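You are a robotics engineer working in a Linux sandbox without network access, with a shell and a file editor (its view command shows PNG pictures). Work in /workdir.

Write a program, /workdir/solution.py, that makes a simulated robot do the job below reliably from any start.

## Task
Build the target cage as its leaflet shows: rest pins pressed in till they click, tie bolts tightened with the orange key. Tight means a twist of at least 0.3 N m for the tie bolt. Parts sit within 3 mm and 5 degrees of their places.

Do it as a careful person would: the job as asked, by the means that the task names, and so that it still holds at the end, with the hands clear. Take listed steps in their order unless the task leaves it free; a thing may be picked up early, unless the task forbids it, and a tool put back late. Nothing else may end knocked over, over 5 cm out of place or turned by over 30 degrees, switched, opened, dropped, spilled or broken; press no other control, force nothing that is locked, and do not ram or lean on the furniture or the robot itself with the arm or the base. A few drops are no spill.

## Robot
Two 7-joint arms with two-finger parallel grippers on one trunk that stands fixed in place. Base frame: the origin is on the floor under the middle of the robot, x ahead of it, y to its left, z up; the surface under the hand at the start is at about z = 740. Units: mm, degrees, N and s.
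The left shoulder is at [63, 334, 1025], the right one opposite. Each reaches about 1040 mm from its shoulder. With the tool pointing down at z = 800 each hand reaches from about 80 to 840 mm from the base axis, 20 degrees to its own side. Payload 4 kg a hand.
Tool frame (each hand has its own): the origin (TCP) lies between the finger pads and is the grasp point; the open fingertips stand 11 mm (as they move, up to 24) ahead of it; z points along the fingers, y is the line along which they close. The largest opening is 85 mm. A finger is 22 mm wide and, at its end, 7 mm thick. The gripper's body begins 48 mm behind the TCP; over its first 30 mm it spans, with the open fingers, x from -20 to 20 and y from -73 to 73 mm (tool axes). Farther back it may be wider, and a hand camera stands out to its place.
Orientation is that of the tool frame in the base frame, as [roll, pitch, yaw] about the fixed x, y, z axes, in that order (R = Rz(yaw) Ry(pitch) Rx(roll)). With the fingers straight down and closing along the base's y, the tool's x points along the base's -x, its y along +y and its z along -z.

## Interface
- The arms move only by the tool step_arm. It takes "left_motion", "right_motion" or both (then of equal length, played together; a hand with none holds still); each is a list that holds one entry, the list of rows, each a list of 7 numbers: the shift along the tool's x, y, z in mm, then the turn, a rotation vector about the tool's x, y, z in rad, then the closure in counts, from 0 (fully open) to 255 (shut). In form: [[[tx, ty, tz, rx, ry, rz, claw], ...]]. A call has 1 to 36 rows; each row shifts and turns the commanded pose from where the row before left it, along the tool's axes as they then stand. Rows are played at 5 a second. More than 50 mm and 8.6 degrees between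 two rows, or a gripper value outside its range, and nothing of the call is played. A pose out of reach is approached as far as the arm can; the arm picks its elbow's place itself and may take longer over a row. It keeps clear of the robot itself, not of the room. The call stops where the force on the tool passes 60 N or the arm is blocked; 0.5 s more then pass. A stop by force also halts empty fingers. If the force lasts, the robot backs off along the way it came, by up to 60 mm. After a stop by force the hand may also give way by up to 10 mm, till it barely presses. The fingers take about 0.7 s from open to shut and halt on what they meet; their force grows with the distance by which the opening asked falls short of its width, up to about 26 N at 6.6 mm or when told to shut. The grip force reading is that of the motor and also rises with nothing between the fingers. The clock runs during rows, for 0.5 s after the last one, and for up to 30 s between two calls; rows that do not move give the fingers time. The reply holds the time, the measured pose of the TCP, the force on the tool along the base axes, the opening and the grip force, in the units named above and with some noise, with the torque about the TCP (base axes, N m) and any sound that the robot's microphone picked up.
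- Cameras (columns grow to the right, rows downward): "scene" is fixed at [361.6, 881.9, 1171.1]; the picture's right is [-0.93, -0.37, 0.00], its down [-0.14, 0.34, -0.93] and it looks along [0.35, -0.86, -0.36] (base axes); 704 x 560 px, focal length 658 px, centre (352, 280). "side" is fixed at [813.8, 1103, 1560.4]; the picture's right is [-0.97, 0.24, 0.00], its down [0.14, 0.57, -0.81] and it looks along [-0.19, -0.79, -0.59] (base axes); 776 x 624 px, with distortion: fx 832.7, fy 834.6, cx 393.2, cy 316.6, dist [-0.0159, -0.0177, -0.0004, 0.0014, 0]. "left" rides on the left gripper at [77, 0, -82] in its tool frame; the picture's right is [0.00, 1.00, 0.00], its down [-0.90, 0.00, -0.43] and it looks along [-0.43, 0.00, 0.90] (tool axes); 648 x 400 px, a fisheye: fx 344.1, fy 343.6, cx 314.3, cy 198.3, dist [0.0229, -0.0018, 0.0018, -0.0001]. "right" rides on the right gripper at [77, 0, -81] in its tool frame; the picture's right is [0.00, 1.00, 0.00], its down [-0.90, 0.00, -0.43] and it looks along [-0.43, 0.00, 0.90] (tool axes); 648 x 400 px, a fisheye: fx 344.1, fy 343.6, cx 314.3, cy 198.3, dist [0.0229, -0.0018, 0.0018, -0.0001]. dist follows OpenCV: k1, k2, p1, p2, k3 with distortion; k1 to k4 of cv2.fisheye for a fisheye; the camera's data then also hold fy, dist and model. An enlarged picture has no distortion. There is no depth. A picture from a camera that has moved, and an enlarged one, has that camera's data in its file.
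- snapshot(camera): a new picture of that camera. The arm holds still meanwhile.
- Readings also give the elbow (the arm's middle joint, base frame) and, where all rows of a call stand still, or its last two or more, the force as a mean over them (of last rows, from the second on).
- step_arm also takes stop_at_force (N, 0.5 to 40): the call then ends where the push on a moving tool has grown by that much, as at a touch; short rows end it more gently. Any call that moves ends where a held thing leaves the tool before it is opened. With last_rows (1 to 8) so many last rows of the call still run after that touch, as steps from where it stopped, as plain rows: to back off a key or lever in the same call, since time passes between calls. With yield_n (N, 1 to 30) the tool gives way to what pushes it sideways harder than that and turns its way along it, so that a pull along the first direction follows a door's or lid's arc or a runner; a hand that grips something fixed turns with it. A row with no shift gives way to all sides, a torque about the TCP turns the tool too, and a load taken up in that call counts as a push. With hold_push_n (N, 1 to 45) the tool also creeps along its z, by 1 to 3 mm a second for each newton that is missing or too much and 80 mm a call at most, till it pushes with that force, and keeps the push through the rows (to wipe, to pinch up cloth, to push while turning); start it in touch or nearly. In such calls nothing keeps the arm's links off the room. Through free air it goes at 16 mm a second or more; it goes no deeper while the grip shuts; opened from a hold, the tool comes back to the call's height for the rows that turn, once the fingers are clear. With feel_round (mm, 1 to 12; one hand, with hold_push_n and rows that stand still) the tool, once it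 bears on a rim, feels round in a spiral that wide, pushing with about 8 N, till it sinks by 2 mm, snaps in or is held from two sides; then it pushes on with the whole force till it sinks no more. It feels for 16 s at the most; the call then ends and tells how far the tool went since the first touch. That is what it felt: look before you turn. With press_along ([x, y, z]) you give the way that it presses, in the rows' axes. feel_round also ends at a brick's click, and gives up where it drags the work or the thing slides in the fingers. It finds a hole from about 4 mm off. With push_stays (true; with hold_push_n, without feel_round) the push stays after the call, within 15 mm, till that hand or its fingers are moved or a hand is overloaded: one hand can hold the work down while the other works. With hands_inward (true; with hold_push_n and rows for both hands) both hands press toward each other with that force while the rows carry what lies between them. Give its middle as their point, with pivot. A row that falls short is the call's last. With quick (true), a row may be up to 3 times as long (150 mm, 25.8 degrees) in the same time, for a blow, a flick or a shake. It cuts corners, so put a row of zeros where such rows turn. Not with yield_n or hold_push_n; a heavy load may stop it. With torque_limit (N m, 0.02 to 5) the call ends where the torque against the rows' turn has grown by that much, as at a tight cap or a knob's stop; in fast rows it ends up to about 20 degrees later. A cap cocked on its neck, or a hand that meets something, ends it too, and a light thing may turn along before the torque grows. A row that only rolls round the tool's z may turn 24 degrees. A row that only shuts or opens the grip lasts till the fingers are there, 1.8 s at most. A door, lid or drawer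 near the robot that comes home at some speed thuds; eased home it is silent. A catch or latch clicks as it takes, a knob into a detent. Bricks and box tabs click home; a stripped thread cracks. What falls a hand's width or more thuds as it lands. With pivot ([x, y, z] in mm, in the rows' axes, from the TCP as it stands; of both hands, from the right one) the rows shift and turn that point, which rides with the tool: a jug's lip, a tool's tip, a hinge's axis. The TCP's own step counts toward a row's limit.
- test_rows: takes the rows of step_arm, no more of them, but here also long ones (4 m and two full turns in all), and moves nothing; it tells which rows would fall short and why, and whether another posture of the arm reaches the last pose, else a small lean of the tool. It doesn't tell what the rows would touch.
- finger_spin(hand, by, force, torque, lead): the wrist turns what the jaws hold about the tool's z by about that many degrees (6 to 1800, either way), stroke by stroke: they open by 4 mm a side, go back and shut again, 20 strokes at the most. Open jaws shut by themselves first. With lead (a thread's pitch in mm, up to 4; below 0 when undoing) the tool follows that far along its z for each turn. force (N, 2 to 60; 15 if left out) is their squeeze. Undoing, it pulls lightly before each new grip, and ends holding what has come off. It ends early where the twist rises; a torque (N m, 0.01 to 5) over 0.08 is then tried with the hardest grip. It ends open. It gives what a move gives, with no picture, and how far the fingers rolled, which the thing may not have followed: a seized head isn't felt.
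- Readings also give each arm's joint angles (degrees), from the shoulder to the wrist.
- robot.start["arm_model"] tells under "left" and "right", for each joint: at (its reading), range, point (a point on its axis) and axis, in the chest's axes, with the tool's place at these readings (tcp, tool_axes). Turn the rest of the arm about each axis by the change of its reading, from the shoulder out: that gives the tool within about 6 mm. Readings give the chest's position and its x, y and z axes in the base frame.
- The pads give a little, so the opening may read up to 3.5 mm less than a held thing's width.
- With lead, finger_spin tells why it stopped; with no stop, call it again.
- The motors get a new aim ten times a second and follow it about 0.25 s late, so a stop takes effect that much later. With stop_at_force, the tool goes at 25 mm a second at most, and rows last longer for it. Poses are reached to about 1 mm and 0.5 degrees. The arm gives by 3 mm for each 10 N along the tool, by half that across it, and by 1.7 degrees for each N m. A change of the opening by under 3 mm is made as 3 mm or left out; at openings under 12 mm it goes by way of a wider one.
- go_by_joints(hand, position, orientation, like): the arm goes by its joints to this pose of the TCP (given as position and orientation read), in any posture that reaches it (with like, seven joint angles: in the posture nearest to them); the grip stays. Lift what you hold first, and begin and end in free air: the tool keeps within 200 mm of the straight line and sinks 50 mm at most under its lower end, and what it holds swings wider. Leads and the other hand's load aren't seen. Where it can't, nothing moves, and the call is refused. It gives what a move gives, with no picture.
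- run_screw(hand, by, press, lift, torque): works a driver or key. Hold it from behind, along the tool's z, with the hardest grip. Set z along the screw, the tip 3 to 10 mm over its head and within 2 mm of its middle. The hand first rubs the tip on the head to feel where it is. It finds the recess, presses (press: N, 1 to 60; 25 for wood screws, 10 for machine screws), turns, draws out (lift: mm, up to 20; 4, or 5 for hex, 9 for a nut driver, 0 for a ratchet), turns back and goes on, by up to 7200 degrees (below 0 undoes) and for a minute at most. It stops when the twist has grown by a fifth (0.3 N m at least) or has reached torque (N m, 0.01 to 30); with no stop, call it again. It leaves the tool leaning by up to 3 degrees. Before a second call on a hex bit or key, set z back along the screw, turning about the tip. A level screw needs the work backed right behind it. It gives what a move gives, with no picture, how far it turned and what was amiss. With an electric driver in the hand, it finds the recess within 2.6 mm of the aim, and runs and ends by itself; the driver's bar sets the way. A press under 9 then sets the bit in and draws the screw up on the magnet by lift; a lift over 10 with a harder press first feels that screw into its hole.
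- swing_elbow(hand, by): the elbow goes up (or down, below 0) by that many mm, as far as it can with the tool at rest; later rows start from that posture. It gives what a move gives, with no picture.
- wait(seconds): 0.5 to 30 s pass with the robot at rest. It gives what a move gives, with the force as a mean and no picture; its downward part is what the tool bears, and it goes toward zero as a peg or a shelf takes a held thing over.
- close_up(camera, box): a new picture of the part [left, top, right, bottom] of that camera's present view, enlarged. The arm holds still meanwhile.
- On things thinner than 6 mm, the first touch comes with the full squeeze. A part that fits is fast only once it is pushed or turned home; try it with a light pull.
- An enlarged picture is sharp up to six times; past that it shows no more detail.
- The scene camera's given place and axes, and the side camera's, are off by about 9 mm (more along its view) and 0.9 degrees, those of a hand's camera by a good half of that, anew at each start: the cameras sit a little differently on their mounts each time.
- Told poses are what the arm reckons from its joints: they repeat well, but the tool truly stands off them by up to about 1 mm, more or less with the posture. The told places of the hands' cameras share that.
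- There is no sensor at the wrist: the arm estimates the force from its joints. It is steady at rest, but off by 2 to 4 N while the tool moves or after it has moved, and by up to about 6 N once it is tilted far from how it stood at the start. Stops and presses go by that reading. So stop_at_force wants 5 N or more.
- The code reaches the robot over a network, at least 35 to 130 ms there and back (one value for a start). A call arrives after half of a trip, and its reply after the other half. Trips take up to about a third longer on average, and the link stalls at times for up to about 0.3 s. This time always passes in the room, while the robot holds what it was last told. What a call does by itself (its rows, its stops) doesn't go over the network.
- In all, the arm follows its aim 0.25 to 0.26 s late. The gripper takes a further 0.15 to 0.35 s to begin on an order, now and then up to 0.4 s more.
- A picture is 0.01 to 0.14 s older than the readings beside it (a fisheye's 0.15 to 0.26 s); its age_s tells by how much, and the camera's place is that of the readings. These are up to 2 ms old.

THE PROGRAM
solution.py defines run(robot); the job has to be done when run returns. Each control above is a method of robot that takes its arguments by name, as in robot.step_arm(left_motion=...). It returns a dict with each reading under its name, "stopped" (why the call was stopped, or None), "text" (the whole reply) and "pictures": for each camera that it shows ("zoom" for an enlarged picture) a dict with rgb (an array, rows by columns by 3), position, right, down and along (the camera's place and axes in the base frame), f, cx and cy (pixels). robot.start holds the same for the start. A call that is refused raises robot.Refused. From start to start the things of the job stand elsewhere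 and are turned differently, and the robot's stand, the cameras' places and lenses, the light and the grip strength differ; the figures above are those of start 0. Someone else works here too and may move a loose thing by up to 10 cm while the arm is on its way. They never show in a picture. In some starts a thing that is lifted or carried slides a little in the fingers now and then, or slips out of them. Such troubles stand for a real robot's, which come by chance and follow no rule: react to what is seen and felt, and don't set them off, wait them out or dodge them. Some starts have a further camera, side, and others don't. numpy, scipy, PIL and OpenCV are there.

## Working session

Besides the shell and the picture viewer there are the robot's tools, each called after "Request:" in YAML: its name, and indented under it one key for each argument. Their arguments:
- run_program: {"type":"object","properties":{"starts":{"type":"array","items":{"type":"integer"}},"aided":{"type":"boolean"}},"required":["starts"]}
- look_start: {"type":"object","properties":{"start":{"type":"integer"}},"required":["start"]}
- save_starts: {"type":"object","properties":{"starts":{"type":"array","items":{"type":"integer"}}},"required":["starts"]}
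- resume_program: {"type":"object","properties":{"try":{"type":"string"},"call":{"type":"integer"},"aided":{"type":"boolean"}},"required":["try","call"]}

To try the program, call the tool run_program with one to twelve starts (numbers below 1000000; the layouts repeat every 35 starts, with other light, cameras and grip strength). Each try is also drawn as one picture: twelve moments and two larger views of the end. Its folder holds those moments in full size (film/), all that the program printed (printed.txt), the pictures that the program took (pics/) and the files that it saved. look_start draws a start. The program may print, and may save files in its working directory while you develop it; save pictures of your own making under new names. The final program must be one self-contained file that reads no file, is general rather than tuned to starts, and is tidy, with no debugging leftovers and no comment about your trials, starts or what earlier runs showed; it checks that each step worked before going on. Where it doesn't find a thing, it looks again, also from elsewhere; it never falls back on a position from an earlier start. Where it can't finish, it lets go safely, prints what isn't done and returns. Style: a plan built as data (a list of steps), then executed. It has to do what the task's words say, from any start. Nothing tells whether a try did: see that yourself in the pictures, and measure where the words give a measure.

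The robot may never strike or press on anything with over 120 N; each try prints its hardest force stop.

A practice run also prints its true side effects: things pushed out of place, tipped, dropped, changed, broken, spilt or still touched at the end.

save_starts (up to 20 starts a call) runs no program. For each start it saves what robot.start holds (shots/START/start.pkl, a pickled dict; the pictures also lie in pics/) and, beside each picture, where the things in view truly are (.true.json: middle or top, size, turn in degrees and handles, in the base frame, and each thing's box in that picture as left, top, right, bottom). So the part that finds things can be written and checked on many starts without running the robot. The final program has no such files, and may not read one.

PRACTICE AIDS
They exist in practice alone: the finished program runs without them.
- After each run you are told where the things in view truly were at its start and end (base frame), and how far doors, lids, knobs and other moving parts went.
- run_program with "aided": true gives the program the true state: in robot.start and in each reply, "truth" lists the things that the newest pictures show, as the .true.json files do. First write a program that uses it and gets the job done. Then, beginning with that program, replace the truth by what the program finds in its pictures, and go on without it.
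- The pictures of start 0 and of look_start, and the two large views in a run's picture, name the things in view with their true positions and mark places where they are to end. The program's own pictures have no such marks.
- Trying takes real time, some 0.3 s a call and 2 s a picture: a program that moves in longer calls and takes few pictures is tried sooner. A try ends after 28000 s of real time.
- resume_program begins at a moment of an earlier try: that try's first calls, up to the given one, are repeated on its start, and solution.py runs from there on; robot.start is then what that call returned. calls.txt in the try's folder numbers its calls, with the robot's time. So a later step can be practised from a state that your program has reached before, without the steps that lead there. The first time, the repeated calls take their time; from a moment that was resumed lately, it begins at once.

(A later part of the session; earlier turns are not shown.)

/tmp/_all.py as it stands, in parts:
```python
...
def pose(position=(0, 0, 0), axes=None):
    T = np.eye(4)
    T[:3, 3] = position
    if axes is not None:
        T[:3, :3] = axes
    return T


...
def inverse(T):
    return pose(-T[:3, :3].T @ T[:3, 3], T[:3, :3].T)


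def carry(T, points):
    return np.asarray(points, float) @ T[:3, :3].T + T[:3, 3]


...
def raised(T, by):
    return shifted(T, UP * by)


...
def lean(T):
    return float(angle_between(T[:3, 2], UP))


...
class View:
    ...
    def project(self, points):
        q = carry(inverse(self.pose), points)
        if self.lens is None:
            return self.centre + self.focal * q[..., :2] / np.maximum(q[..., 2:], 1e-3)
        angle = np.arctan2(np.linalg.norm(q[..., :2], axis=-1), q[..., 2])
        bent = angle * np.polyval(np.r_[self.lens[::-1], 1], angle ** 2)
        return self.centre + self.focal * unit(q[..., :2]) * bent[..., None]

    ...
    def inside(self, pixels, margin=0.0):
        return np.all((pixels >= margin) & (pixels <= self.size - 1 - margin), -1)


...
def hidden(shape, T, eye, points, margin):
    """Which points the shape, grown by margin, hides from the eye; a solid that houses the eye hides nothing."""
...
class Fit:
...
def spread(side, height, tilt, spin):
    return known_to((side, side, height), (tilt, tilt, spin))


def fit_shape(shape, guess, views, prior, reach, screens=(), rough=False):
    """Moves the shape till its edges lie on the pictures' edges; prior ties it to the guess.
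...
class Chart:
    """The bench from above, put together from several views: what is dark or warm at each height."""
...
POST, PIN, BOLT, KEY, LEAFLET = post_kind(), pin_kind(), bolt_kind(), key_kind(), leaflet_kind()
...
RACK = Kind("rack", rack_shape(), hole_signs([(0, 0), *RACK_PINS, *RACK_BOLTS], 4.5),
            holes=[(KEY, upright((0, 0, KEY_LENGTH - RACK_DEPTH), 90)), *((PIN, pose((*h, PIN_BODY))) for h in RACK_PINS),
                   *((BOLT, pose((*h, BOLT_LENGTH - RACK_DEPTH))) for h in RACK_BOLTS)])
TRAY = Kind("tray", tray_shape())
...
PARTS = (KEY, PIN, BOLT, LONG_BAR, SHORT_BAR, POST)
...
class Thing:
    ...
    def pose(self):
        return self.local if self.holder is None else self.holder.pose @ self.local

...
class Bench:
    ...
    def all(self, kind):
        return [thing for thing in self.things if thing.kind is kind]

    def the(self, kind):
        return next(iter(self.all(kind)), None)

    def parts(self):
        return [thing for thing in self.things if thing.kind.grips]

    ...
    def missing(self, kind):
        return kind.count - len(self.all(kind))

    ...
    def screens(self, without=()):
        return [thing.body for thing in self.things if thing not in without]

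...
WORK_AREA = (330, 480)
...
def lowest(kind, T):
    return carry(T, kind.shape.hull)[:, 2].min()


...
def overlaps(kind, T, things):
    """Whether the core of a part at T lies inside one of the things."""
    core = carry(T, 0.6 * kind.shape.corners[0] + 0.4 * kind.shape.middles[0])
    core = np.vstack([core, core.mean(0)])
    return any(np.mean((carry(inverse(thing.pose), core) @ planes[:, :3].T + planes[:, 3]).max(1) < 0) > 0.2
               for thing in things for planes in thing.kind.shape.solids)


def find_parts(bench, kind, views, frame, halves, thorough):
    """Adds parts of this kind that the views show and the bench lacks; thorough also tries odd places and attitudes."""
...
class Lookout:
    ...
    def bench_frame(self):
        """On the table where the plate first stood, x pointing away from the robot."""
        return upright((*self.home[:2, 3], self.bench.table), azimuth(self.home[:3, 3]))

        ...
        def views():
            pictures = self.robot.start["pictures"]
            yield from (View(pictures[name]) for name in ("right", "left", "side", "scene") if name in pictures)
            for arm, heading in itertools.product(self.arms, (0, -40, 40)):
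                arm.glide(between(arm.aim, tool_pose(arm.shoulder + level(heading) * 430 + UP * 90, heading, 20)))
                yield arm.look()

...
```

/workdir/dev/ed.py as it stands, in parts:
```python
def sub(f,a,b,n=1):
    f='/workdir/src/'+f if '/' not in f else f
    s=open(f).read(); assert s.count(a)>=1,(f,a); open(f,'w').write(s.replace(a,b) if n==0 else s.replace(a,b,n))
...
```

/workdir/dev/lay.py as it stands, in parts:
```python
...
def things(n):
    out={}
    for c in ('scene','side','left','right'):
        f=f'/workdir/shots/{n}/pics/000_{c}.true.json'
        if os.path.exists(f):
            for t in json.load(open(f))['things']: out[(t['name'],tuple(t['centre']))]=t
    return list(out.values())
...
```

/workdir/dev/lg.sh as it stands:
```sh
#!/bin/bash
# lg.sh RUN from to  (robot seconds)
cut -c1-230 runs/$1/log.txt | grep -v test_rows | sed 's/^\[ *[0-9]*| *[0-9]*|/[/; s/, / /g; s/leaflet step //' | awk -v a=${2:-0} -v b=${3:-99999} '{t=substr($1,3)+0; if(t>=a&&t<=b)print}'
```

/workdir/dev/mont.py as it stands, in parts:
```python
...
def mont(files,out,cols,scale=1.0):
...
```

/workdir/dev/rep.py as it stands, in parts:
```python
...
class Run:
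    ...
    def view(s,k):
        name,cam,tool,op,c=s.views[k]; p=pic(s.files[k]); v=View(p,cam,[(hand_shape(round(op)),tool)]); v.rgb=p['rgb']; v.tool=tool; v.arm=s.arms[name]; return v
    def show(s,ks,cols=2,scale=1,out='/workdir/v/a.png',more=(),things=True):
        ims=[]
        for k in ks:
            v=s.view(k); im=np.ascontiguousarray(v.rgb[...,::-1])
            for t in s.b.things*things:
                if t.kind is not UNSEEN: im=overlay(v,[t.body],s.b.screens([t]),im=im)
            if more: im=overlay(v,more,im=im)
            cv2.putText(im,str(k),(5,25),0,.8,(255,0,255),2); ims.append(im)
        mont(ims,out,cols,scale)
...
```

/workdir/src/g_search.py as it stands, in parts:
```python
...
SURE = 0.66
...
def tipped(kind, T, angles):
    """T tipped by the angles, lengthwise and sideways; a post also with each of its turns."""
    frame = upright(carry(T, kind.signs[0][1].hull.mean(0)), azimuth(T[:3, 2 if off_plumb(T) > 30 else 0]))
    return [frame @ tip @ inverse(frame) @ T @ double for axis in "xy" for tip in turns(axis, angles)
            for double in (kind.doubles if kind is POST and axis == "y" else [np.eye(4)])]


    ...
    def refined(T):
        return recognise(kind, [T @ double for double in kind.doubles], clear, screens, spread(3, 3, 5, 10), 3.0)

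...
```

```bash
cd /workdir; cat src/i_looking.py src/g_search.py
```

```text
# ---------------------------------------------------------------- moving about and looking

# Spots to look at, from the plate's middle (outward, left), with the hand's turn from outward and its tilt.
SURVEY = [(-170, -130, 0, 25), (-20, -190, -45, 25), (30, -20, 0, 50), (-20, -20, 70, 45), (-130, 30, 55, 20),
          (-190, 190, 0, 25), (-10, 130, -70, 45), (110, 230, 0, 45), (-10, 260, 45, 25), (-100, 90, -50, 15)]
WIDER_SURVEY = [(160, 300, 25, 55), (-120, 300, -60, 35), (60, 140, 30, 35), (-250, 60, 0, 10), (-200, -220, 50, 35),
                (60, -250, 10, 50), (90, 20, -45, 40), (-60, 420, 0, 35), (170, 420, -20, 50), (-80, -330, -20, 30)]
# Views of the plate by which a camera is seated: the turns and tilts that will do for each.
FAR_SIGHTS = [((-80, -60, -40), (25, 15, 35)), ((-30, -10), (35, 25)), ((0, 15, -15), (55, 48)), ((30, 10, -10), (0, 10, 20)),
              ((80, 60, 40), (25, 15, 35))]
CLOSE_SIGHTS = [((-85, -65, -45, -25), (20, 30, 10)), ((0, 15, -15), (50, 40)), ((85, 65, 45, 25), (20, 30, 10))]
LOWEST_TRAVEL = 68.0


class Lookout:
    """Moves the arms through free air and keeps the bench up to date with what their cameras show."""

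    def __init__(self, robot):
        self.robot, self.bench = robot, Bench()
        self.arms = [Arm(robot, "right"), Arm(robot, "left")]
        self.usable, self.active, self.home = self.arms, None, None

    def relief(self, without=()):
        """With room for the things that are still to be found."""
        return self.bench.relief(without, [Thing(UNSEEN, self.bench_frame())] * bool(self.lacking()))

    def bench_frame(self):
        """On the table where the plate first stood, x pointing away from the robot."""
        return upright((*self.home[:2, 3], self.bench.table), azimuth(self.home[:3, 3]))

    def way_to(self, arm, goal, opening):
        points = hand_points(max(opening, arm.opening), min(opening, arm.opening))
        if arm.load:
            points = np.vstack([points, carry(arm.held, arm.load.kind.shape.skin(7.0))])
        way = route(arm, arm.aim, goal, self.relief([arm.load]), points, self.bench.table + LOWEST_TRAVEL)
        return way and way[1]

    def call_on(self, arm):
        if self.active is not arm:
            self.park(next(other for other in self.arms if other is not arm))
            self.active = arm

    def can_reach(self, arm, goal, opening, onward=()):
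        """The way to the goal, if the arm can follow it and then the onward poses; it unwinds the arm if that helps."""
        if not self.way_to(arm, goal, opening):
            return None
        self.call_on(arm)
        for last_try in (not arm.is_wound, True):
            way = self.way_to(arm, goal, opening)
            if way and arm.can_follow([*way, *onward]):
                return way
            if last_try:
                return None
            self.unwind(arm)

    def travel(self, arm, goal, opening=None):
        """Goes there over all things, with the other arm out of the way; False if the arm can't."""
        way = self.can_reach(arm, goal, arm.opening if opening is None else opening)
        if not way:
            return False
        if not arm.glide(way, opening) and (arm.reading["stopped"] or distance(arm.aim, goal) > 25 or
                                            not arm.glide(between(arm.aim, goal, 10, 3))):
            raise Trouble(f"the {arm.name} arm did not get through: {arm.reading['stopped'] or 'it fell short'}")
        return True

    def park(self, arm):
        if not arm.is_resting:
            way = self.way_to(arm, arm.rest, arm.opening)
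            if not (way and arm.can_follow(way) and arm.glide(way)):
                self.unwind(arm)
        if not arm.is_resting:
            raise Trouble(f"the {arm.name} arm finds no way back to its resting place")

    def unwind(self, arm):
        """Back to the resting pose and the easy posture by the joints, from high up."""
        height = self.bench.table + 330 - arm.aim[2, 3]
        if height > 15:
            inward = level(azimuth(arm.shoulder - arm.aim[:3, 3]))
            low = raised(arm.aim, min(height, 100))
            ways = [between(arm.aim, low) + between(low, shifted(arm.aim, UP * height + inward * pull)) for pull in (0, 80, 160)]
            arm.glide(next(filter(arm.can_follow, ways), ways[-1]))
        if DEBUG: DEBUG("unwind", arm.name, arm.reading[arm.name + "_joint angles"], arm.aim[:3, 3])
        for outward in (None, 10, 60):
            if outward is not None:
                arm.swing_to(tool_pose(arm.shoulder + level(arm.side * outward) * 400 + UP * 130, arm.side * outward))
            if arm.swing_to(arm.rest):
                break
            if DEBUG: DEBUG("no swing", outward)

    def watch(self, arms, point, turns, tilts, span, points=None, screens=()):
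        """(arm, view) of the point by the first of the arms that gets to see it; None if none does."""
        for arm in arms:
            for goal in itertools.islice(vantages(arm, point, turns, tilts, span, self.relief(), screens), 5):
                if self.travel(arm, goal, WIDE_OPEN):
                    return arm, arm.look(points)
        return None

    def watch_spots(self, spots):
        """(arm, view) for each spot that can be seen; the arm that is out goes first."""
        points = [carry(self.bench_frame(), (x, y, 20)) for x, y, _, _ in spots]
        orders = [sorted(self.usable, key=lambda arm: np.linalg.norm(point - arm.shoulder) + arm.side * (60 - y))
                  for point, (_, y, _, _) in zip(points, spots)]
        seen = []
        for arms, point, (_, _, by, tilt) in sorted(zip(orders, points, spots), key=lambda job: job[0][0] is not self.active):
            seen.append(self.watch(arms, point, (by, 0.7 * by, 0.4 * by), (tilt, tilt + 10, tilt + 20), 320))
        return [sight for sight in seen if sight]

    def find_plate(self):
        """Roughly, from the pictures at the start, else from where the arms can look."""
        def views():
            pictures = self.robot.start["pictures"]
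            yield from (View(pictures[name]) for name in ("right", "left", "side", "scene") if name in pictures)
            for arm, heading in itertools.product(self.arms, (0, -40, 40)):
                arm.glide(between(arm.aim, tool_pose(arm.shoulder + level(heading) * 430 + UP * 90, heading, 20)))
                yield arm.look()

        for view in views():
            T = find_fixture(self.bench, PLATE, [view], pose((550, -100, 0)), (450, 750), range(0, 360, 5), slack=5)
            if T is not None:
                self.home = self.bench.add(PLATE, T).pose
                self.usable = [arm for arm in self.arms if np.linalg.norm((T[:3, 3] - arm.shoulder)[:2]) < 900]
                return
        raise Trouble("the base plate is not to be seen")

    def sight_plate(self, arm, turns, tilts, span):
        """(view, fit) of the bare plate, or None."""
        plate = self.bench.the(PLATE)
        yaws = yaw_of(plate.pose) + np.arange(-44, 45, 4)
        sight = self.watch([arm], plate.pose[:3, 3], turns, tilts, span, carry(plate.pose, 1.15 * PLATE.shape.hull))
        if sight is None:
            return None
        view, screens = sight[1], self.bench.screens([plate])
        T = find_fixture(self.bench, PLATE, [view], plate.pose, (170, 130), yaws, slack=4)
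        if T is not None:
            fit = fit_shape(PLATE.shape, T, [view], spread(6, 10, 1, 3), 6.0, screens)
            fit = fit_shape(PLATE.shape, fit.pose, [view], spread(10, 10, 2, 5), 2.0, screens)
            if DEBUG: DEBUG("sight", fit)
            if fit.merit > 0.7 and fit.count > 150:
                return view, fit
        T = find_fixture(self.bench, PLATE, [arm.look()], plate.pose, (260, 220), yaws, slack=4)
        plate.pose = plate.pose if T is None else T
        return None

    def seat_camera(self, arm, sights, span):
        """Works out how the arm's camera sits; gives the plate's pose as this arm finds it, or None."""
        sightings = []
        for _ in range(2):
            sightings += filter(None, [self.sight_plate(arm, turns, tilts, span) for turns, tilts in sights])
            while len(sightings) > len(sights) // 2 + 0.5:
                correction, mounting, T, discords = seat_camera(sightings, arm.mounting)
                if DEBUG: DEBUG("seat", arm, correction, T, discords)
                if max(discords) < 8:
                    arm.mount, arm.mounting = arm.mount @ correction, mounting
                    return T
                del sightings[int(np.argmax(discords))]
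        return None

    def seat_cameras(self, sights, span):
        """Seats the cameras and makes the arms agree on the plate's place; gives the arms for which that worked."""
        plate, seated = self.bench.the(PLATE), []
        for arm in sorted(self.usable, key=lambda arm: arm is not self.active):
            T = self.seat_camera(arm, sights, span)
            if T is None:
                continue
            if seated and distance(plate.pose, T) < 6:
                arm.shift_frame(plate.pose[:3, 3] - T[:3, 3])
            else:
                plate.pose, self.bench.table = upright(T[:3, 3], yaw_of(T)), T[2, 3] - PLATE_THICKNESS
            seated.append(arm)
        return seated

    def survey(self):
        """Finds all things, and how the cameras sit on the hands."""
        self.find_plate()
        for arm in self.arms:
            self.unwind(arm)
        self.usable = self.seat_cameras(FAR_SIGHTS, 300)
        if not self.usable:
            raise Trouble("no camera gets a good view of the plate")
        views = [view for _, view in self.watch_spots(SURVEY)]
        self.search(views, WIDER_SURVEY)
        self.seat_cameras(CLOSE_SIGHTS, 185)
        self.home = self.bench.the(PLATE).pose
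        self.bench.ground = [carry(thing.pose, thing.kind.shape.hull) for thing in self.bench.things
                             if thing.kind in (PLATE, RACK, STAND, LONG_BAR, SHORT_BAR)]

    def lacking(self):
        return [kind for kind in (RACK, LEAFLET, *PARTS) if self.bench.missing(kind)]

    def search(self, views, spots, point=None):
        """Goes over the views, and then over more and more of the spots, till nothing is missing.

        The spots near the point come first; without one, those near where the missing thing belongs.
        """
        review(self.bench, views, self.bench_frame(), False)
        if self.lacking():
            review(self.bench, views, self.bench_frame(), True)
        while self.lacking() and spots:
            keepers = [thing for thing in self.bench.all(RACK) + self.bench.all(STAND) if self.lacking()[0] in dict(thing.kind.holes)]
            near = point if point is not None else (keepers[0].pose if keepers else self.home)[:3, 3]
            near = carry(inverse(self.bench_frame()), near)[:2]
            spots = sorted(spots, key=lambda spot: np.linalg.norm(spot[:2] - near))
            views, spots = views + [view for _, view in self.watch_spots(spots[:4])], spots[4:]
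            review(self.bench, views, self.bench_frame(), True)
        if self.lacking():
            raise Trouble("not to be found: " + ", ".join(kind.name for kind in self.lacking()))

    def look_again(self, point):
        """After a surprise: looks round the point, and farther if anything is missing then."""
        arms = sorted(self.usable, key=lambda arm: arm is not self.active)
        x, y, _ = carry(inverse(self.bench_frame()), point)
        point = carry(self.bench_frame(), (min(x, 110), y, 25))
        sights = [self.watch(arms, point, (by, 0.6 * by, 0.3 * by), (tilt, tilt + 12, tilt + 24), 280)
                  for by, tilt in ((-65, 35), (0, 45), (0, 10), (65, 35))]
        self.search([view for _, view in filter(None, sights)], SURVEY + WIDER_SURVEY, point)


# ---------------------------------------------------------------- finding things in pictures

SURE = 0.66
WORK_AREA = (330, 480)


def middle_of(kind, T):
    return carry(T, kind.shape.hull.mean(0))


def lowest(kind, T):
    return carry(T, kind.shape.hull)[:, 2].min()


def tipped(kind, T, angles):
    """T tipped by the angles, lengthwise and sideways; a post also with each of its turns."""
    frame = upright(carry(T, kind.signs[0][1].hull.mean(0)), azimuth(T[:3, 2 if off_plumb(T) > 30 else 0]))
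    return [frame @ tip @ inverse(frame) @ T @ double for axis in "xy" for tip in turns(axis, angles)
            for double in (kind.doubles if kind is POST and axis == "y" else [np.eye(4)])]


def best_views(views, kind, T, screens):
    """The views that show the thing, the clearest first."""
    points = carry(T, kind.shape.point[::max(1, len(kind.shape.point) // 30)]) + UP
    clearness = []
    for view in views:
        shown = view.inside(view.project(points), 5)
        for body in [*screens, *view.screens] if shown.any() else ():
            shown &= ~hidden(*body, view.eye, points, 0)
        clearness.append((shown.mean() > 0.3) * shown.mean() ** 2 * view.focal[0] / np.linalg.norm(points[0] - view.eye))
    return [views[k] for k in np.argsort(clearness)[::-1] if clearness[k]]


def recognise(kind, guesses, views, screens, prior, reach, shape=None):
    """The best fit from any of the guesses: tried on two views, finished on three."""
    views, shape = best_views(views, kind, guesses[0], screens)[:3], shape or kind.shape
    if not views:
        return Fit(guesses[0])
    fits = [fit_apart(shape, guess, views[:2], prior, reach, screens) for guess in guesses]
    most = max(fit.count for fit in fits) + 1
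    best = max(fits, key=lambda fit: fit.merit + 0.4 * fit.count / most)
    return best if best.merit < 0.5 or len(views) < 2 else fit_apart(shape, best.pose, views, prior, 2.5, screens)


def make_out(bench, kind, guess, views, thorough):
    """The fit of a part that is about a finger's width from the guess, and may be turned or lean."""
    screens = bench.screens()
    clear = best_views(views, kind, guess, screens)[:4]
    sights = np.array([view.eye - guess[:3, 3] for view in clear])
    if not clear or angle_between(sights, sights[0]).max() < 12:
        return Fit(guess)

    def refined(T):
        return recognise(kind, [T @ double for double in kind.doubles], clear, screens, spread(3, 3, 5, 10), 3.0)

    rough = fit_shape(kind.shape, guess, clear, spread(8, 5, 10, 20), 10.0, screens, rough=True)
    fit = refined(rough.pose) if rough.support > 0.5 else Fit(guess)
    if thorough and fit.merit < SURE:
        starts = [shifted(guess, 10 * level(angle)) for angle in np.arange(0.0, 360, 60)]
        starts += tipped(kind, guess, (-22, 22))
        near = max((fit_shape(kind.shape, T, clear[:2], spread(8, 4, 12, 15), 8.0, screens) for T in starts), key=Fit.weight)
        fit = refined(near.pose) if near.support > 0.4 else fit
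    if SURE < fit.merit < 0.8 and lowest(kind, fit.pose) > bench.table + 3:
        near = max((fit_shape(kind.shape, T, clear[:2], spread(5, 4, 8, 10), 4.0, screens)
                    for T in tipped(kind, fit.pose, (-24, -12, 12, 24))), key=Fit.weight)
        fit = max(fit, refined(near.pose), key=lambda fit: fit.merit)
    return fit


def assembly(kind, contents):
    """One shape for a thing and the (kind, pose) pairs that sit in it."""
    shape = Shape(play=0.9).add(kind.shape, np.eye(4))
    for other, local in contents:
        shape.add(other.shape, local)
    return shape.done()


def find_fixture(bench, kind, views, frame, halves, yaws, contents=(), slack=1.0):
    """Where a thing that lies flat on the table is; None if the views don't show it. slack widens all doubts."""
    base = pose((0, 0, bench.table - kind.shape.hull[:, 2].min()))
    signs = [(channel, sign, base @ local) for k, local in [(kind, np.eye(4)), *contents] for channel, sign in k.signs]
    screens = bench.screens(without=bench.family(bench.the(kind)))
    chart = Chart(views, frame, halves, [body for body in screens if body[0] is not LEAFLET.shape], 3.0)
    prior = spread(8, 2 * slack, 0.3 * slack, 5)
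    for _, T in chart.peaks(signs, yaws, 3):
        guesses = [T @ base @ turn("z", angle) for angle in (0, -3, 3)]
        guesses += [shifted(T @ base, unit((T @ base)[:3, 3] - views[0].eye) * far * slack)
                    for far in (-4, -2, 2, 4) if slack > 1]
        fit = recognise(kind, guesses, views, screens, prior, 6.0, assembly(kind, contents))
        if fit.merit > 0.6:
            return upright((*fit.pose[:2, 3], (fit.pose if slack > 1 else base)[2, 3]), yaw_of(fit.pose))
    return None


def find_tray(bench, views):
    """Adds the tray, if the views show it beside the stand."""
    guesses = [bench.the(STAND).pose @ half @ TRAY_BESIDE_STAND for half in turns("z", (0, 180))]
    fits = [recognise(TRAY, [guess], views, bench.screens(), spread(8, 0.3, 0.1, 3), 8.0) for guess in guesses]
    fit = max(fits, key=Fit.weight)
    if DEBUG: DEBUG("tray", fit.merit, fit.count, fit.pose[:3, 3])
    if fit.merit > 0.5:
        bench.add(TRAY, upright((*fit.pose[:2, 3], bench.table), yaw_of(fit.pose)))


def overlaps(kind, T, things):
    """Whether the core of a part at T lies inside one of the things."""
    core = carry(T, 0.6 * kind.shape.corners[0] + 0.4 * kind.shape.middles[0])
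    core = np.vstack([core, core.mean(0)])
    return any(np.mean((carry(inverse(thing.pose), core) @ planes[:, :3].T + planes[:, 3]).max(1) < 0) > 0.2
               for thing in things for planes in thing.kind.shape.solids)


def find_parts(bench, kind, views, frame, halves, thorough):
    """Adds parts of this kind that the views show and the bench lacks; thorough also tries odd places and attitudes."""
    chart = Chart(views, frame, halves, [thing.body for thing in bench.parts() + bench.all(RACK) * (not thorough)])
    bars = {round(thing.pose[2, 3] + BAR_HEIGHT / 2 - bench.table) for thing in bench.cage() if thing.kind is LONG_BAR}
    levels = (0, PLATE_THICKNESS, RACK_THICKNESS, *bars) if thorough else (0,)
    trials = [(attitude, z) for attitude in kind.attitudes for z in levels]
    trials += [(attitude, 0) for attitude in kind.odd_attitudes if thorough]
    candidates = []
    for attitude, z in trials:
        rest = kind.resting(attitude, bench.table + z)
        radius = max(np.linalg.norm(carry(rest, sign.hull)[:, :2], axis=1).max() for _, sign in kind.signs)
        yaws = np.arange(0, 360 if lean(attitude) % 90 or kind is BOLT else 180, 400 / radius)
        signs = [(channel, sign, rest) for channel, sign in kind.signs]
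        candidates += [(score, T @ rest) for score, T in chart.peaks(signs, yaws, 10 + 2 * bench.missing(kind))]
    failures = 0
    for score, T in sorted(candidates, key=lambda candidate: -candidate[0]):
        if not bench.missing(kind) or score < 0.15 or failures > 40:
            break
        if overlaps(kind, T, bench.parts() + bench.all(LEAFLET)):
            continue
        fit = make_out(bench, kind, T, views, thorough)
        if DEBUG: DEBUG(kind, score, T, fit)
        sunk = bench.table - lowest(kind, fit.pose)
        if fit.merit > SURE and sunk < 4 and not overlaps(kind, fit.pose, bench.things):
            bench.add(kind, raised(standing(fit.pose), sunk * (sunk > -3)))
        else:
            failures += 1


def find_in_holes(bench, holder, views):
    """Adds the missing parts that sit in the holder."""
    for kind, local in holder.kind.holes:
        T = holder.pose @ local
        if bench.missing(kind) and not overlaps(kind, T, bench.parts()):
            guesses = [T @ turn("z", angle) for angle in (range(0, 180, 30) if kind in (POST, KEY) else [0])]
            fit = recognise(kind, guesses, views, bench.screens(), spread(2, 1.5, 2, 15), 3.0)
            if DEBUG: DEBUG(kind, 0, T, fit)
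            if fit.merit > SURE - (0.05 if holder.kind is PLATE else 0.15) and distance(fit.pose, T) < 8 and abs(fit.pose[2, 3] - T[2, 3]) < 4.5:
                found = raised(fit.pose, (T - fit.pose)[2, 3] * (holder.kind is not PLATE))
                bench.add(kind, local if kind is PIN else inverse(holder.pose) @ found, holder)


def standing(T):
    """T made plumb, if it nearly is."""
    return aligned(T, UP * np.sign(T[2, 2])) if off_plumb(T) < 5 else T


def rests_on(upper, lower):
    """Whether one part of the cage is stacked over the other."""
    low, high = (carry(thing.local, thing.kind.shape.hull) for thing in (lower, upper))
    return high[:, 2].max() > low[:, 2].max() + 5 and np.all(low.min(0)[:2] < high.max(0)[:2]) and \
        np.all(high.min(0)[:2] < low.max(0)[:2])


def check_fixture(bench, thing, views):
    """Follows a fixture that was moved; False if the views should show it and don't."""
    kind, contents = thing.kind, bench.contents(thing)
    screens = bench.screens(without=bench.family(thing))
    if len(best_views(views, kind, thing.pose, screens)) < min(2, len(views)):
        return True
    fit = recognise(kind, [thing.pose], views, screens, spread(3, 1, 0.2, 2), 4.0, assembly(kind, contents))
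    found = upright((*fit.pose[:2, 3], thing.pose[2, 3]), yaw_of(fit.pose))
    if fit.merit < 0.6:
        found = find_fixture(bench, kind, views, thing.pose, (280, 280), yaw_of(thing.pose) + np.arange(-45, 46, 3), contents)
    if found is not None:
        thing.pose = found
    return found is not None


def review(bench, views, frame, thorough):
    """Brings the bench up to date with the views: follows what was moved, forgets what is gone, adds what is missing."""
    for kind, heading in ((PLATE, 0), (RACK, 0), (LEAFLET, -90), (STAND, 0)):
        if bench.the(kind):
            check_fixture(bench, bench.the(kind), views)
            continue
        yaws = yaw_of(frame) + heading + (np.arange(-180, 180, 3) if thorough else np.arange(-42, 43, 3))
        T = find_fixture(bench, kind, views, frame, WORK_AREA, yaws, kind.holes if kind is RACK else ())
        if T is not None:
            bench.add(kind, T)
    if bench.the(STAND) and not bench.the(TRAY):
        find_tray(bench, views)
    confirmed = []
    for thing in sorted(bench.parts(), key=lambda thing: -thing.pose[2, 3]):
        screens = bench.screens([thing])
        covered = thing.seated and (thing.kind is PIN or any(rests_on(other, thing) for other in confirmed))
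        if not covered and len(best_views(views, thing.kind, thing.pose, screens)) > 1:
            fit = recognise(thing.kind, [thing.pose], views, screens, spread(2, 1.5, 2, 8), 3.0)
            if DEBUG: DEBUG("check", thing.kind.name, thing.pose[:3, 3], fit.merit, distance(fit.pose, thing.pose))
            if fit.merit < SURE - 0.12 or distance(fit.pose, thing.pose) > 5:
                bench.things.remove(thing)
                continue
        confirmed += [thing] * thing.seated
    for holder in bench.all(RACK) + bench.all(STAND) + bench.all(PLATE):
        find_in_holes(bench, holder, views)
    for kind, care in itertools.product(PARTS, (False, True)[:1 + thorough]):
        if bench.missing(kind):
            find_parts(bench, kind, views, frame, WORK_AREA, care)
```

```bash
cd /workdir; cat dev/t21.py; cat > dev/t42.py <<'E'
# crops of the views round a point:  RUN x y z [n]
from rep import *
r=Run(sys.argv[1]); p=np.array([float(a) for a in sys.argv[2:5]]); ims=[]
half=float(sys.argv[6]) if len(sys.argv)>6 else 60
k0=int(sys.argv[7]) if len(sys.argv)>7 else 0
for k in range(k0,len(r.views)):
    if r.files[k] is None: continue
    v=r.view(k)
    if v.lens is None: continue
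    px=v.project(p[None])[0]
    if not v.inside(px[None],15)[0] or hidden(*v.screens[0],v.eye,p[None],0)[0]: continue
    h=int(half*v.focal[0]/np.linalg.norm(p-v.eye))
    im=np.ascontiguousarray(v.rgb[...,::-1]); im=cv2.copyMakeBorder(im,h,h,h,h,0)
    x,y=px.astype(int); c=cv2.resize(im[y:y+2*h,x:x+2*h],(300,300),interpolation=cv2.INTER_CUBIC)
    cv2.putText(c,'%d %.0f'%(k,np.linalg.norm(p-v.eye)),(5,20),0,.6,(255,0,255),2); ims.append((np.linalg.norm(p-v.eye),c))
ims=[c for _,c in sorted(ims,key=lambda a:a[0])[:int(sys.argv[5])]]
mont(ims,'/workdir/v/a.png',min(5,len(ims)),1)
E
cd dev; python t42.py 023_start63 684 303 760 5; cp ../v/a.png ../v/b1.png; python t42.py 023_start52 777 270 759 5; cp ../v/a.png ../v/b2.png;  python t42.py 023_start52 655 354 760 5; cp ../v/a.png ../v/b3.png; cd ../v; python -c "
import cv2,numpy as np
cv2.imwrite('a.png',np.vstack([cv2.imread(f'b{k}.png') for k in (1,2,3)]))"; cd ..; for s in 63 52; do grep "review\|GIVE" runs/023_start$s/log.txt | tail -4; done
```

```text
from rep import *
import rep
for name in sys.argv[1:]:
    r=Run(name); V=[r.view(k) for k in range(min(32,len(r.views))) if r.views[k][3]>80]; V=[v for v in V if v.lens is not None][:10]
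    b=Bench(); b.table=r.b.table; b.add(PLATE,r.L.home); log=[]
    def D(k,*a):
        if isinstance(k,Kind) and a[0]: log.append((k,a[0],a[2]))
        if k=='tray': print('tray %.2f'%a[0],a[1],end=' ')
    rep.DEBUG=D
    for th in (False,True):
        t0=time.time(); review(b,V,r.L.bench_frame(),th); miss={k.name:b.missing(k) for k in (RACK,LEAFLET,STAND,TRAY,*PARTS) if b.missing(k)}
        print(name,th,miss,'%.0fs'%(time.time()-t0),end=' | ')
        if not miss: break
    T=[np.array(t['centre']) for t in lay.things(r.n%35) if 'post' in t['name']]
    print('posts',[(int(off_plumb(t.pose)),round(float(min(np.linalg.norm(t.pose[:3,3]-c) for c in T)),1)) for t in b.all(POST) if off_plumb(t.pose)>0 or min(np.linalg.norm(t.pose[:3,3]-c) for c in T)>3.5],flush=True)
[ 383|  95|t157|c88|v23] review 14 True {'post': 1}
[ 485| 134|t220|c105|v27] review 18 True {'post': 1}
[ 550| 171|t256|c111|v29] review 20 True {'post': 1}
[ 550| 171|t256|c111|v29] GIVE UP not to be found: post
[ 330|  99|t171|c91|v23] review 14 True {'post': 1}
[ 433| 138|t242|c107|v27] review 18 True {'post': 1}
[ 502| 179|t279|c113|v29] review 20 True {'post': 1}
[ 502| 179|t279|c113|v29] GIVE UP not to be found: post
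```

View /workdir/v/a.png

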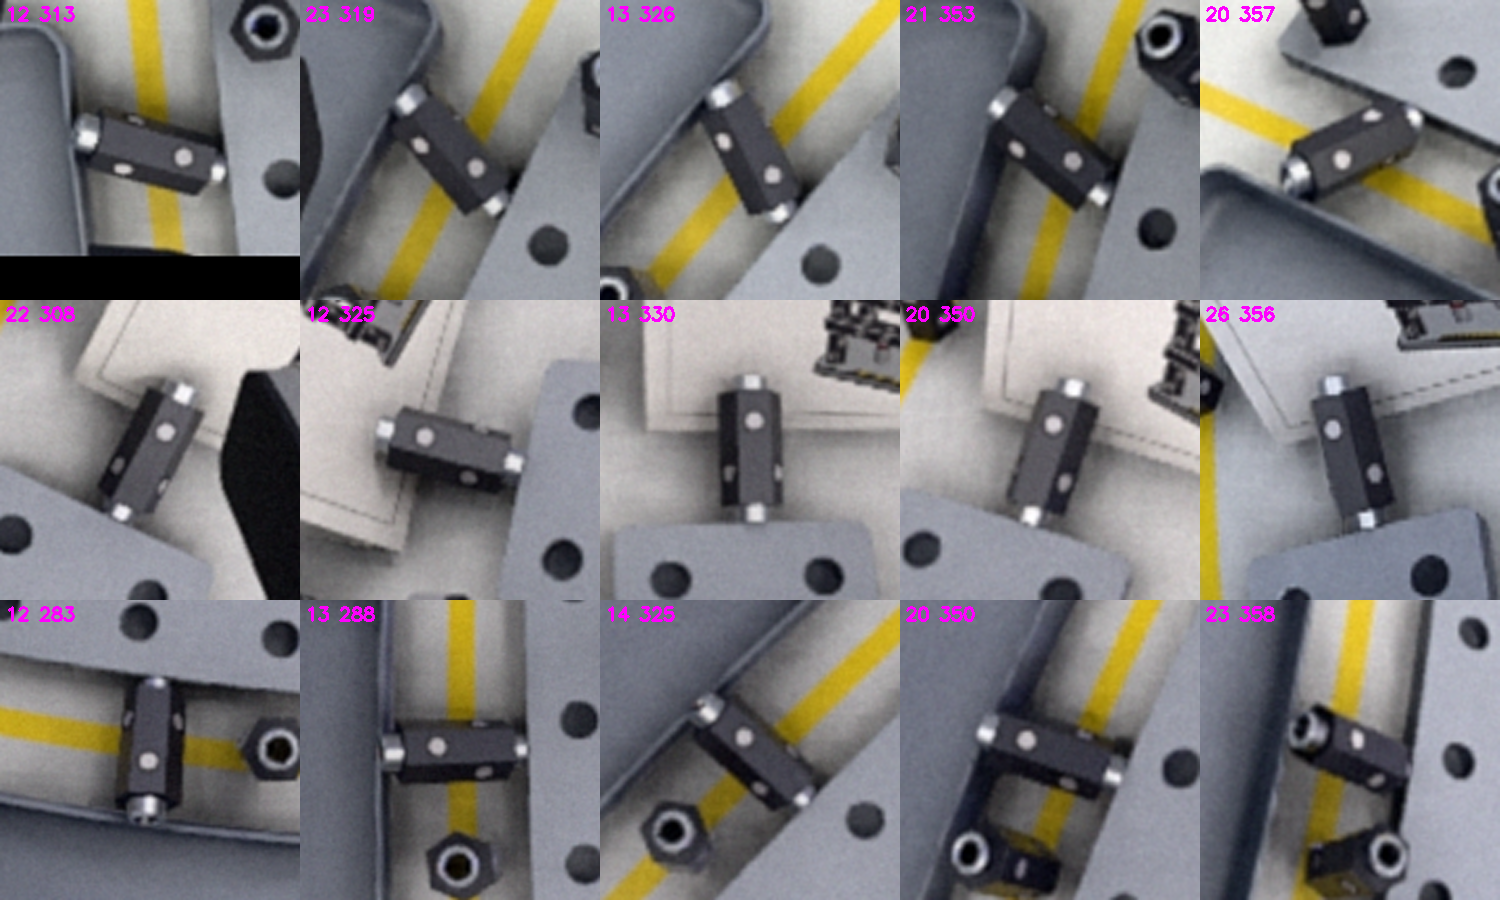

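```bash
cd /workdir/dev; cat > t43.py <<'E'
from rep import *
import rep
for name in sys.argv[1:]:
    r=Run(name); V=[r.view(k) for k in range(min(32,len(r.views))) if r.views[k][3]>80]; V=[v for v in V if v.lens is not None][:14]
    b=r.b
    T=[np.array(t['centre']) for t in lay.things(r.n%35) if 'post' in t['name']]
    miss=[c for c in T if min(np.linalg.norm(t.pose[:3,3]-c) for t in b.all(POST))>6]; print(name,miss,b.table)
    def D(k,*a):
        if isinstance(k,Kind) and a[0] and min(np.linalg.norm(a[1][:3,3]-c) for c in miss)<25:
            f=a[2]; print('score %.2f'%a[0],a[1][:3,3].round(),'lean %.0f'%lean(a[1]),'-> %.2f'%f.merit,f.count,f.pose[:3,3].round(1),'lean %.0f'%lean(f.pose),'sunk %.1f'%(b.table-lowest(POST,f.pose)),[t.kind.name for t in b.things if overlaps(POST,f.pose,[t])])
        elif isinstance(k,Kind): D.n+=1
    D.n=0; rep.DEBUG=D
    find_parts(b,POST,V,r.L.bench_frame(),WORK_AREA,True); print('others',D.n,b.missing(POST))
    for c in miss: print([t.kind.name for t in b.things if overlaps(POST,pose(c),[t])], carry(inverse(b.the(LEAFLET).pose),c))
E
python t43.py 023_start63 023_start52
```

```text
023_start63 [array([684., 303., 760.])] 740.2800606443129
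score 0.46 [685. 297. 765.] lean 90 -> 0.52 347 [684.5 301.4 764.3] lean 111 sunk -5.6 []
score 0.42 [682. 292. 751.] lean 90 -> 0.00 0 [682.2 292.3 751.3] lean 90 sunk 0.0 []
score 0.37 [687. 312. 765.] lean 90 -> 0.00 0 [686.8 312.4 765.3] lean 90 sunk -14.0 []
score 0.34 [692. 305. 751.] lean 90 -> 0.00 0 [691.9 305.  751.3] lean 90 sunk 0.0 []
score 0.32 [685. 295. 781.] lean 90 -> 0.00 0 [684.6 294.8 781.3] lean 90 sunk -30.0 []
others 36 1
[] [-288.38 -111.11   19.72]
023_start52 [array([610., 348., 770.])] 739.48762892776
score 0.48 [621. 344. 750.] lean 90 -> 0.00 0 [621.  343.9 750.5] lean 90 sunk 0.0 []
score 0.46 [619. 341. 764.] lean 90 -> 0.00 0 [618.8 341.2 764.5] lean 90 sunk -14.0 []
score 0.37 [619. 341. 780.] lean 90 -> 0.00 0 [618.8 341.2 780.5] lean 90 sunk -30.0 []
score 0.34 [626. 344. 755.] lean 78 -> 0.39 101 [637.3 345.1 754.8] lean 78 sunk 0.3 ['post']
score 0.32 [620. 356. 780.] lean 90 -> 0.00 0 [619.8 356.4 780.5] lean 90 sunk -30.0 []
others 36 1
[] [-251.01 -176.42   30.51]
```

```bash
cd /workdir; ls runs | grep "^02[0-3]\|^019" | tr '\n' ' '; cd dev; cat > p.py <<'E'
from ed import *
f='g_search.py'
sub(f,"""    chart = Chart(views, frame, halves, [thing.body for thing in bench.parts() + bench.all(RACK) * (not thorough)])
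""","""    chart = Chart(views, frame, halves, [thing.body for thing in bench.parts() + list(shunned)])
""")
sub(f,"def find_parts(bench, kind, views, frame, halves, thorough):","def find_parts(bench, kind, views, frame, halves, thorough, shunned):")
sub(f,"""    for kind, care in itertools.product(PARTS, (False, True)[:1 + thorough]):
        if bench.missing(kind):
            find_parts(bench, kind, views, frame, WORK_AREA, care)""","""    dark = bench.all(RACK) + bench.all(TRAY)
    for kind, (care, shunned) in itertools.product(PARTS, [(False, dark), (True, dark), (True, [])][:3 if thorough else 1]):
        if bench.missing(kind):
            find_parts(bench, kind, views, frame, WORK_AREA, care, shunned)""")
sub(f,"""    if SURE < fit.merit < 0.8 and lowest(kind, fit.pose) > bench.table + 3:
        near = max((fit_shape(kind.shape, T, clear[:2], spread(5, 4, 8, 10), 4.0, screens)
                    for T in tipped(kind, fit.pose, (-24, -12, 12, 24))), key=Fit.weight)
        fit = max(fit, refined(near.pose), key=lambda fit: fit.merit)
""","""    if 0.42 < fit.merit < SURE if thorough else SURE < fit.merit < 0.8:
        starts = tipped(kind, fit.pose, (-24, -12, 0, 12, 24))
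        starts += [raised(T, bench.table - lowest(kind, T)) for T in starts]
        near = max((fit_shape(kind.shape, T, clear[:2], spread(5, 4, 8, 10), 4.0, screens) for T in starts), key=Fit.weight)
        fit = max(fit, refined(near.pose), key=lambda fit: fit.merit)
""")
E
cat ed.py; cp ../src/g_search.py /tmp/g_old.py; python p.py; sed -i 's/if 0.42 < fit.merit < SURE if thorough else SURE < fit.merit < 0.8:/if (0.42 if thorough else SURE) < fit.merit < 0.8:/' ../src/g_search.py; (python t21.py 023_start63 020_start9 020_start15 > /tmp/o1 &  python t21.py 023_start52 020_start17 020_start20 > /tmp/o2; wait); cat /tmp/o1 /tmp/o2
```

```text
019_start1 019_start24 019_start3 019_start42 020_start12 020_start15 020_start17 020_start18 020_start2 020_start20 020_start25 020_start28 020_start33 020_start5 020_start6 020_start9 021_start0 021_start1 021_start12 021_start24 021_start3 021_start33 021_start7 021_start9 022_start1 023_start35 023_start36 023_start37 023_start38 023_start44 023_start52 023_start59 023_start63 023_start68 023_start69 def sub(f,a,b,n=1):
    f='/workdir/src/'+f if '/' not in f else f
    s=open(f).read(); assert s.count(a)>=1,(f,a); open(f,'w').write(s.replace(a,b) if n==0 else s.replace(a,b,n))
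def cut(f,a,b,new):
    f='/workdir/src/'+f if '/' not in f else f
    s=open(f).read(); i=s.index(a); j=s.index(b,i) if b else len(s); open(f,'w').write(s[:i]+new+s[j:])
tray 0.87 436 [  12|  13|t256|c111|v29] review 10 False {'post': 1}
023_start63 False {'post': 1} 12s | [  19|  20|t256|c111|v29] review 10 True {}
023_start63 True {} 7s | posts [(0, 1.2), (70, 1.7)]
tray 0.94 451 [  29|  29|t210|c101|v25] review 10 False {'post': 1}
020_start9 False {'post': 1} 9s | [  40|  41|t210|c101|v25] review 10 True {}
020_start9 True {} 11s | posts [(63, 1.4)]
tray 0.97 535 [  50|  50|t277|c126|v33] review 10 False {'post': 1}
020_start15 False {'post': 1} 9s | [  60|  60|t277|c126|v33] review 10 True {}
020_start15 True {} 10s | posts [(62, 2.2)]
tray 0.90 454 [  10|  11|t279|c113|v29] review 10 False {'post': 2}
023_start52 False {'post': 2} 10s | [  20|  21|t279|c113|v29] review 10 True {}
023_start52 True {} 10s | posts [(89, 1.0), (66, 3.5), (62, 0.8)]
tray 0.93 434 [  30|  30|t248|c110|v29] review 10 False {'post': 1}
020_start17 False {'post': 1} 9s | [  39|  39|t248|c110|v29] review 10 True {}
020_start17 True {} 9s | posts [(88, 2.2), (65, 2.6), (65, 2.5)]
tray 0.95 512 [  49|  49|t297|c125|v33] review 10 False {'post': 1}
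020_start20 False {'post': 1} 9s | [  60|  60|t297|c125|v33] review 10 True {}
020_start20 True {} 11s | posts [(64, 2.1)]
```

```bash
cd /workdir/dev; (python t21.py 020_start12 020_start18 020_start2 020_start25 020_start28 020_start33 020_start5 020_start6 021_start24 021_start3 023_start36 023_start59 023_start68 023_start69 023_start37 023_start44 2>&1 | sed 's/\[ *[0-9]*| *[0-9]*|t[^]]*\] review[^}]*}//g' | tr -d '\n' | sed 's/tray/\ntray/g' > /tmp/o1 &) ; cd ..; dev/lg.sh 023_start69 0 9999 | grep -v "holder\|seat \|sight\|check" | cut -c1-170 | tail -60
```

```text
[t319|c223|v56] take post right 15.0 0.98 188 [-0.57 0.64 0.01 -0.11 0.13 1.78] | err [0.2 0.2 -0.9] -44.0 0
[t325|c226|v56] grip 22.0 [-0.21 0.26 0.65]
[t331|c230|v57] load post 0.91 134 [-0.08 0.06 -0.01 0.03 -0.29 0.01] | err [-0.3 -0.6 0.1] -131.0 0
[t336|c233|v58] lower 7.0 0.43 0.43 [-0.17 -0.04] [-2.3 -0.4 0.7] 
[t340|c238|v60] inspect post 0.99 187 [0.12 0.08 0.02 0.12 -0.01 -0.24] | err [-0.2 -0.7 0.3] -132.0 0
[t340|c238|v60] STEP 4: the long bar at 0 36 on the plate
[t346|c242|v61] take long bar right 5.0 1.0 320 [-1.08 -0.15 -0.1 0.16 -0.26 -0.06] | err [0.3 0.2 -0.3] -137.0 0
[t351|c245|v61] grip 23.9 [0.59 -0.26 -0.32]
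[t355|c249|v62] load long bar 0.96 223 [-0.04 -0.05 0.43 -0.02 -0.19 0.18] | err [0.3 -0.4 -1.4] -132.0 0
[t360|c252|v63] lower 7.0 -0.68 -0.68 [-0.13 0.03] [-1.4 0.0 2.4] 
[t363|c257|v65] inspect long bar 0.96 303 [-0.11 -0.46 -0.52 0.17 -0.03 0.18] | err [0.2 0.6 -0.7] -131.0 0
[t363|c257|v65] STEP 4: the long bar at 0 -36 on the plate
[t368|c261|v66] take long bar right 0.0 0.99 319 [-0.45 -1.06 -0.24 0.17 -0.29 -0.12] | err [-0.3 -0.3 -0.4] 32.0 0
[t373|c264|v66] grip 23.9 [-0.37 0.21 -0.42]
[t377|c268|v67] load long bar 0.97 252 [-0.08 -0.03 0.33 -0.01 -0.2 -0.09] | err [-0.1 0.2 -0.8] 48.0 0
[t381|c271|v68] lower 7.0 -0.48 -0.48 [0.33 0.69] [-2.9 -2.6 0.8] 
[t385|c276|v70] inspect long bar 0.98 313 [0.25 0.88 -0.33 -0.13 -0.26 -0.36] | err [-0.6 0.1 -0.6] 48.0 0
[t385|c276|v70] STEP 5: the post at -80 36 on the plate
[t389|c280|v71] take post right -30.0 0.92 168 [-0.85 -0.06 -0.11 -0.32 -0.26 0.11] | err [-0.2 -0.1 -0.5] -53.0 90
[t395|c283|v71] grip 25.1 [-0.36 0.29 0.17]
[t401|c287|v72] load post 0.87 119 [-0.15 -0.15 -0.19 0.1 -0.17 0.12] | err [0.4 0.7 -0.8] -131.0 180
[t405|c290|v73] lower 7.0 6.52 6.52 [0.13 0.33] [-1.3 -1.6 -3.0] 
[t407|c293|v74] load post 0.87 118 [0.11 -0.18 -0.06 0.13 0.01 0.16] | err [-0.2 0.4 -0.8] -131.0 180
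[t411|c296|v75] lower 7.0 6.52 6.52 [0.51 -0.6] [-1.9 -4.2 -2.1] 
[t414|c299|v76] load post 0.87 119 [-0.05 0.21 -0.04 0.06 0.01 0.01] | err [-0.4 -0.1 -0.8] -131.0 179
[t418|c302|v77] lower 7.0 6.62 6.62 [0.09 -0.4] [-3.0 -3.3 -0.9] 
[t421|c305|v78] load post 0.86 117 [-0.05 0.06 -0.08 -0.01 -0.24 -0.06] | err [-0.4 0.7 -0.2] -131.0 179
[t425|c308|v79] lower 7.0 -0.33 -0.33 [0.12 0.34] [-1.5 -3.0 -0.3] 
[t429|c313|v81] inspect post 0.84 139 [-0.05 -0.43 -0.09 0.46 0.02 0.75] | err [0.1 0.2 0.1] -131.0 180
[t429|c313|v81] STEP 5: the post at 80 36 on the plate
[t433|c317|v82] take post right 15.0 0.94 180 [-0.38 0.35 0.1 -0.02 0.16 -0.49] | err [0.4 0.1 -0.9] 113.0 0
[t439|c320|v82] grip 22.0 [-0.61 -0.46 0.82]
[t444|c324|v83] load post 0.88 125 [-0.13 -0.02 -0.06 0.25 -0.22 0.05] | err [0.3 -0.5 -0.5] 108.0 0
[t448|c327|v84] lower 7.0 5.79 5.79 [0.71 -0.45] [-0.9 -1.2 0.4] 
[t451|c330|v85] load post 0.87 123 [-0.02 0.02 0.04 0.11 -0.01 -0.0] | err [0.5 -0.2 0.0] 109.0 0
[t455|c333|v86] lower 7.0 -0.31 -0.31 [0.38 -0.07] [-2.8 -2.1 4.3] 
[t459|c338|v88] inspect post 0.92 153 [0.24 -0.13 -0.24 -0.1 0.16 -0.11] | err [-0.1 0.0 0.1] 109.0 0
[t459|c338|v88] STEP 5: the post at -80 -36 on the plate
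[t463|c342|v89] take post right 10.0 0.98 197 [-0.69 -0.17 0.01 0.01 0.21 -1.22] | err [0.0 0.2 -0.9] 94.0 0
[t469|c345|v89] grip 22.0 [-0.67 0.46 0.33]
[t473|c349|v90] load post 0.85 118 [0.19 0.03 0.07 0.1 -0.23 -0.05] | err [0.3 -0.0 -0.2] 109.0 0
[t477|c352|v91] lower 7.0 -0.48 -0.48 [0.21 -0.33] [-1.3 -1.5 1.8] 
[t481|c357|v93] inspect post 0.83 151 [0.47 0.14 -0.14 -0.07 0.23 0.3] | err [-0.1 0.2 0.5] 109.0 0
[t481|c357|v93] STEP 5: the post at 80 -36 on the plate
[t481|c357|v93] TROUBLE there is no way to bring a post to its seat
[t498|c370|v97] review 4 False {}
[t498|c370|v97] STEP 5: the post at 80 -36 on the plate
[t498|c370|v97] TROUBLE there is no way to bring a post to its seat
[t517|c383|v101] review 4 False {}
[t517|c383|v101] STEP 5: the post at 80 -36 on the plate
[t517|c383|v101] TROUBLE there is no way to bring a post to its seat
[t536|c396|v105] review 4 False {}
[t536|c396|v105] STEP 5: the post at 80 -36 on the plate
[t536|c396|v105] TROUBLE there is no way to bring a post to its seat
[t555|c409|v109] review 4 False {}
[t555|c409|v109] STEP 5: the post at 80 -36 on the plate
[t555|c409|v109] TROUBLE there is no way to bring a post to its seat
[t574|c422|v113] review 4 False {}
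[t574|c422|v113] GIVE UP 5: the post at 80 -36 on the plate fails again and again
[t574|c422|v113] end
```

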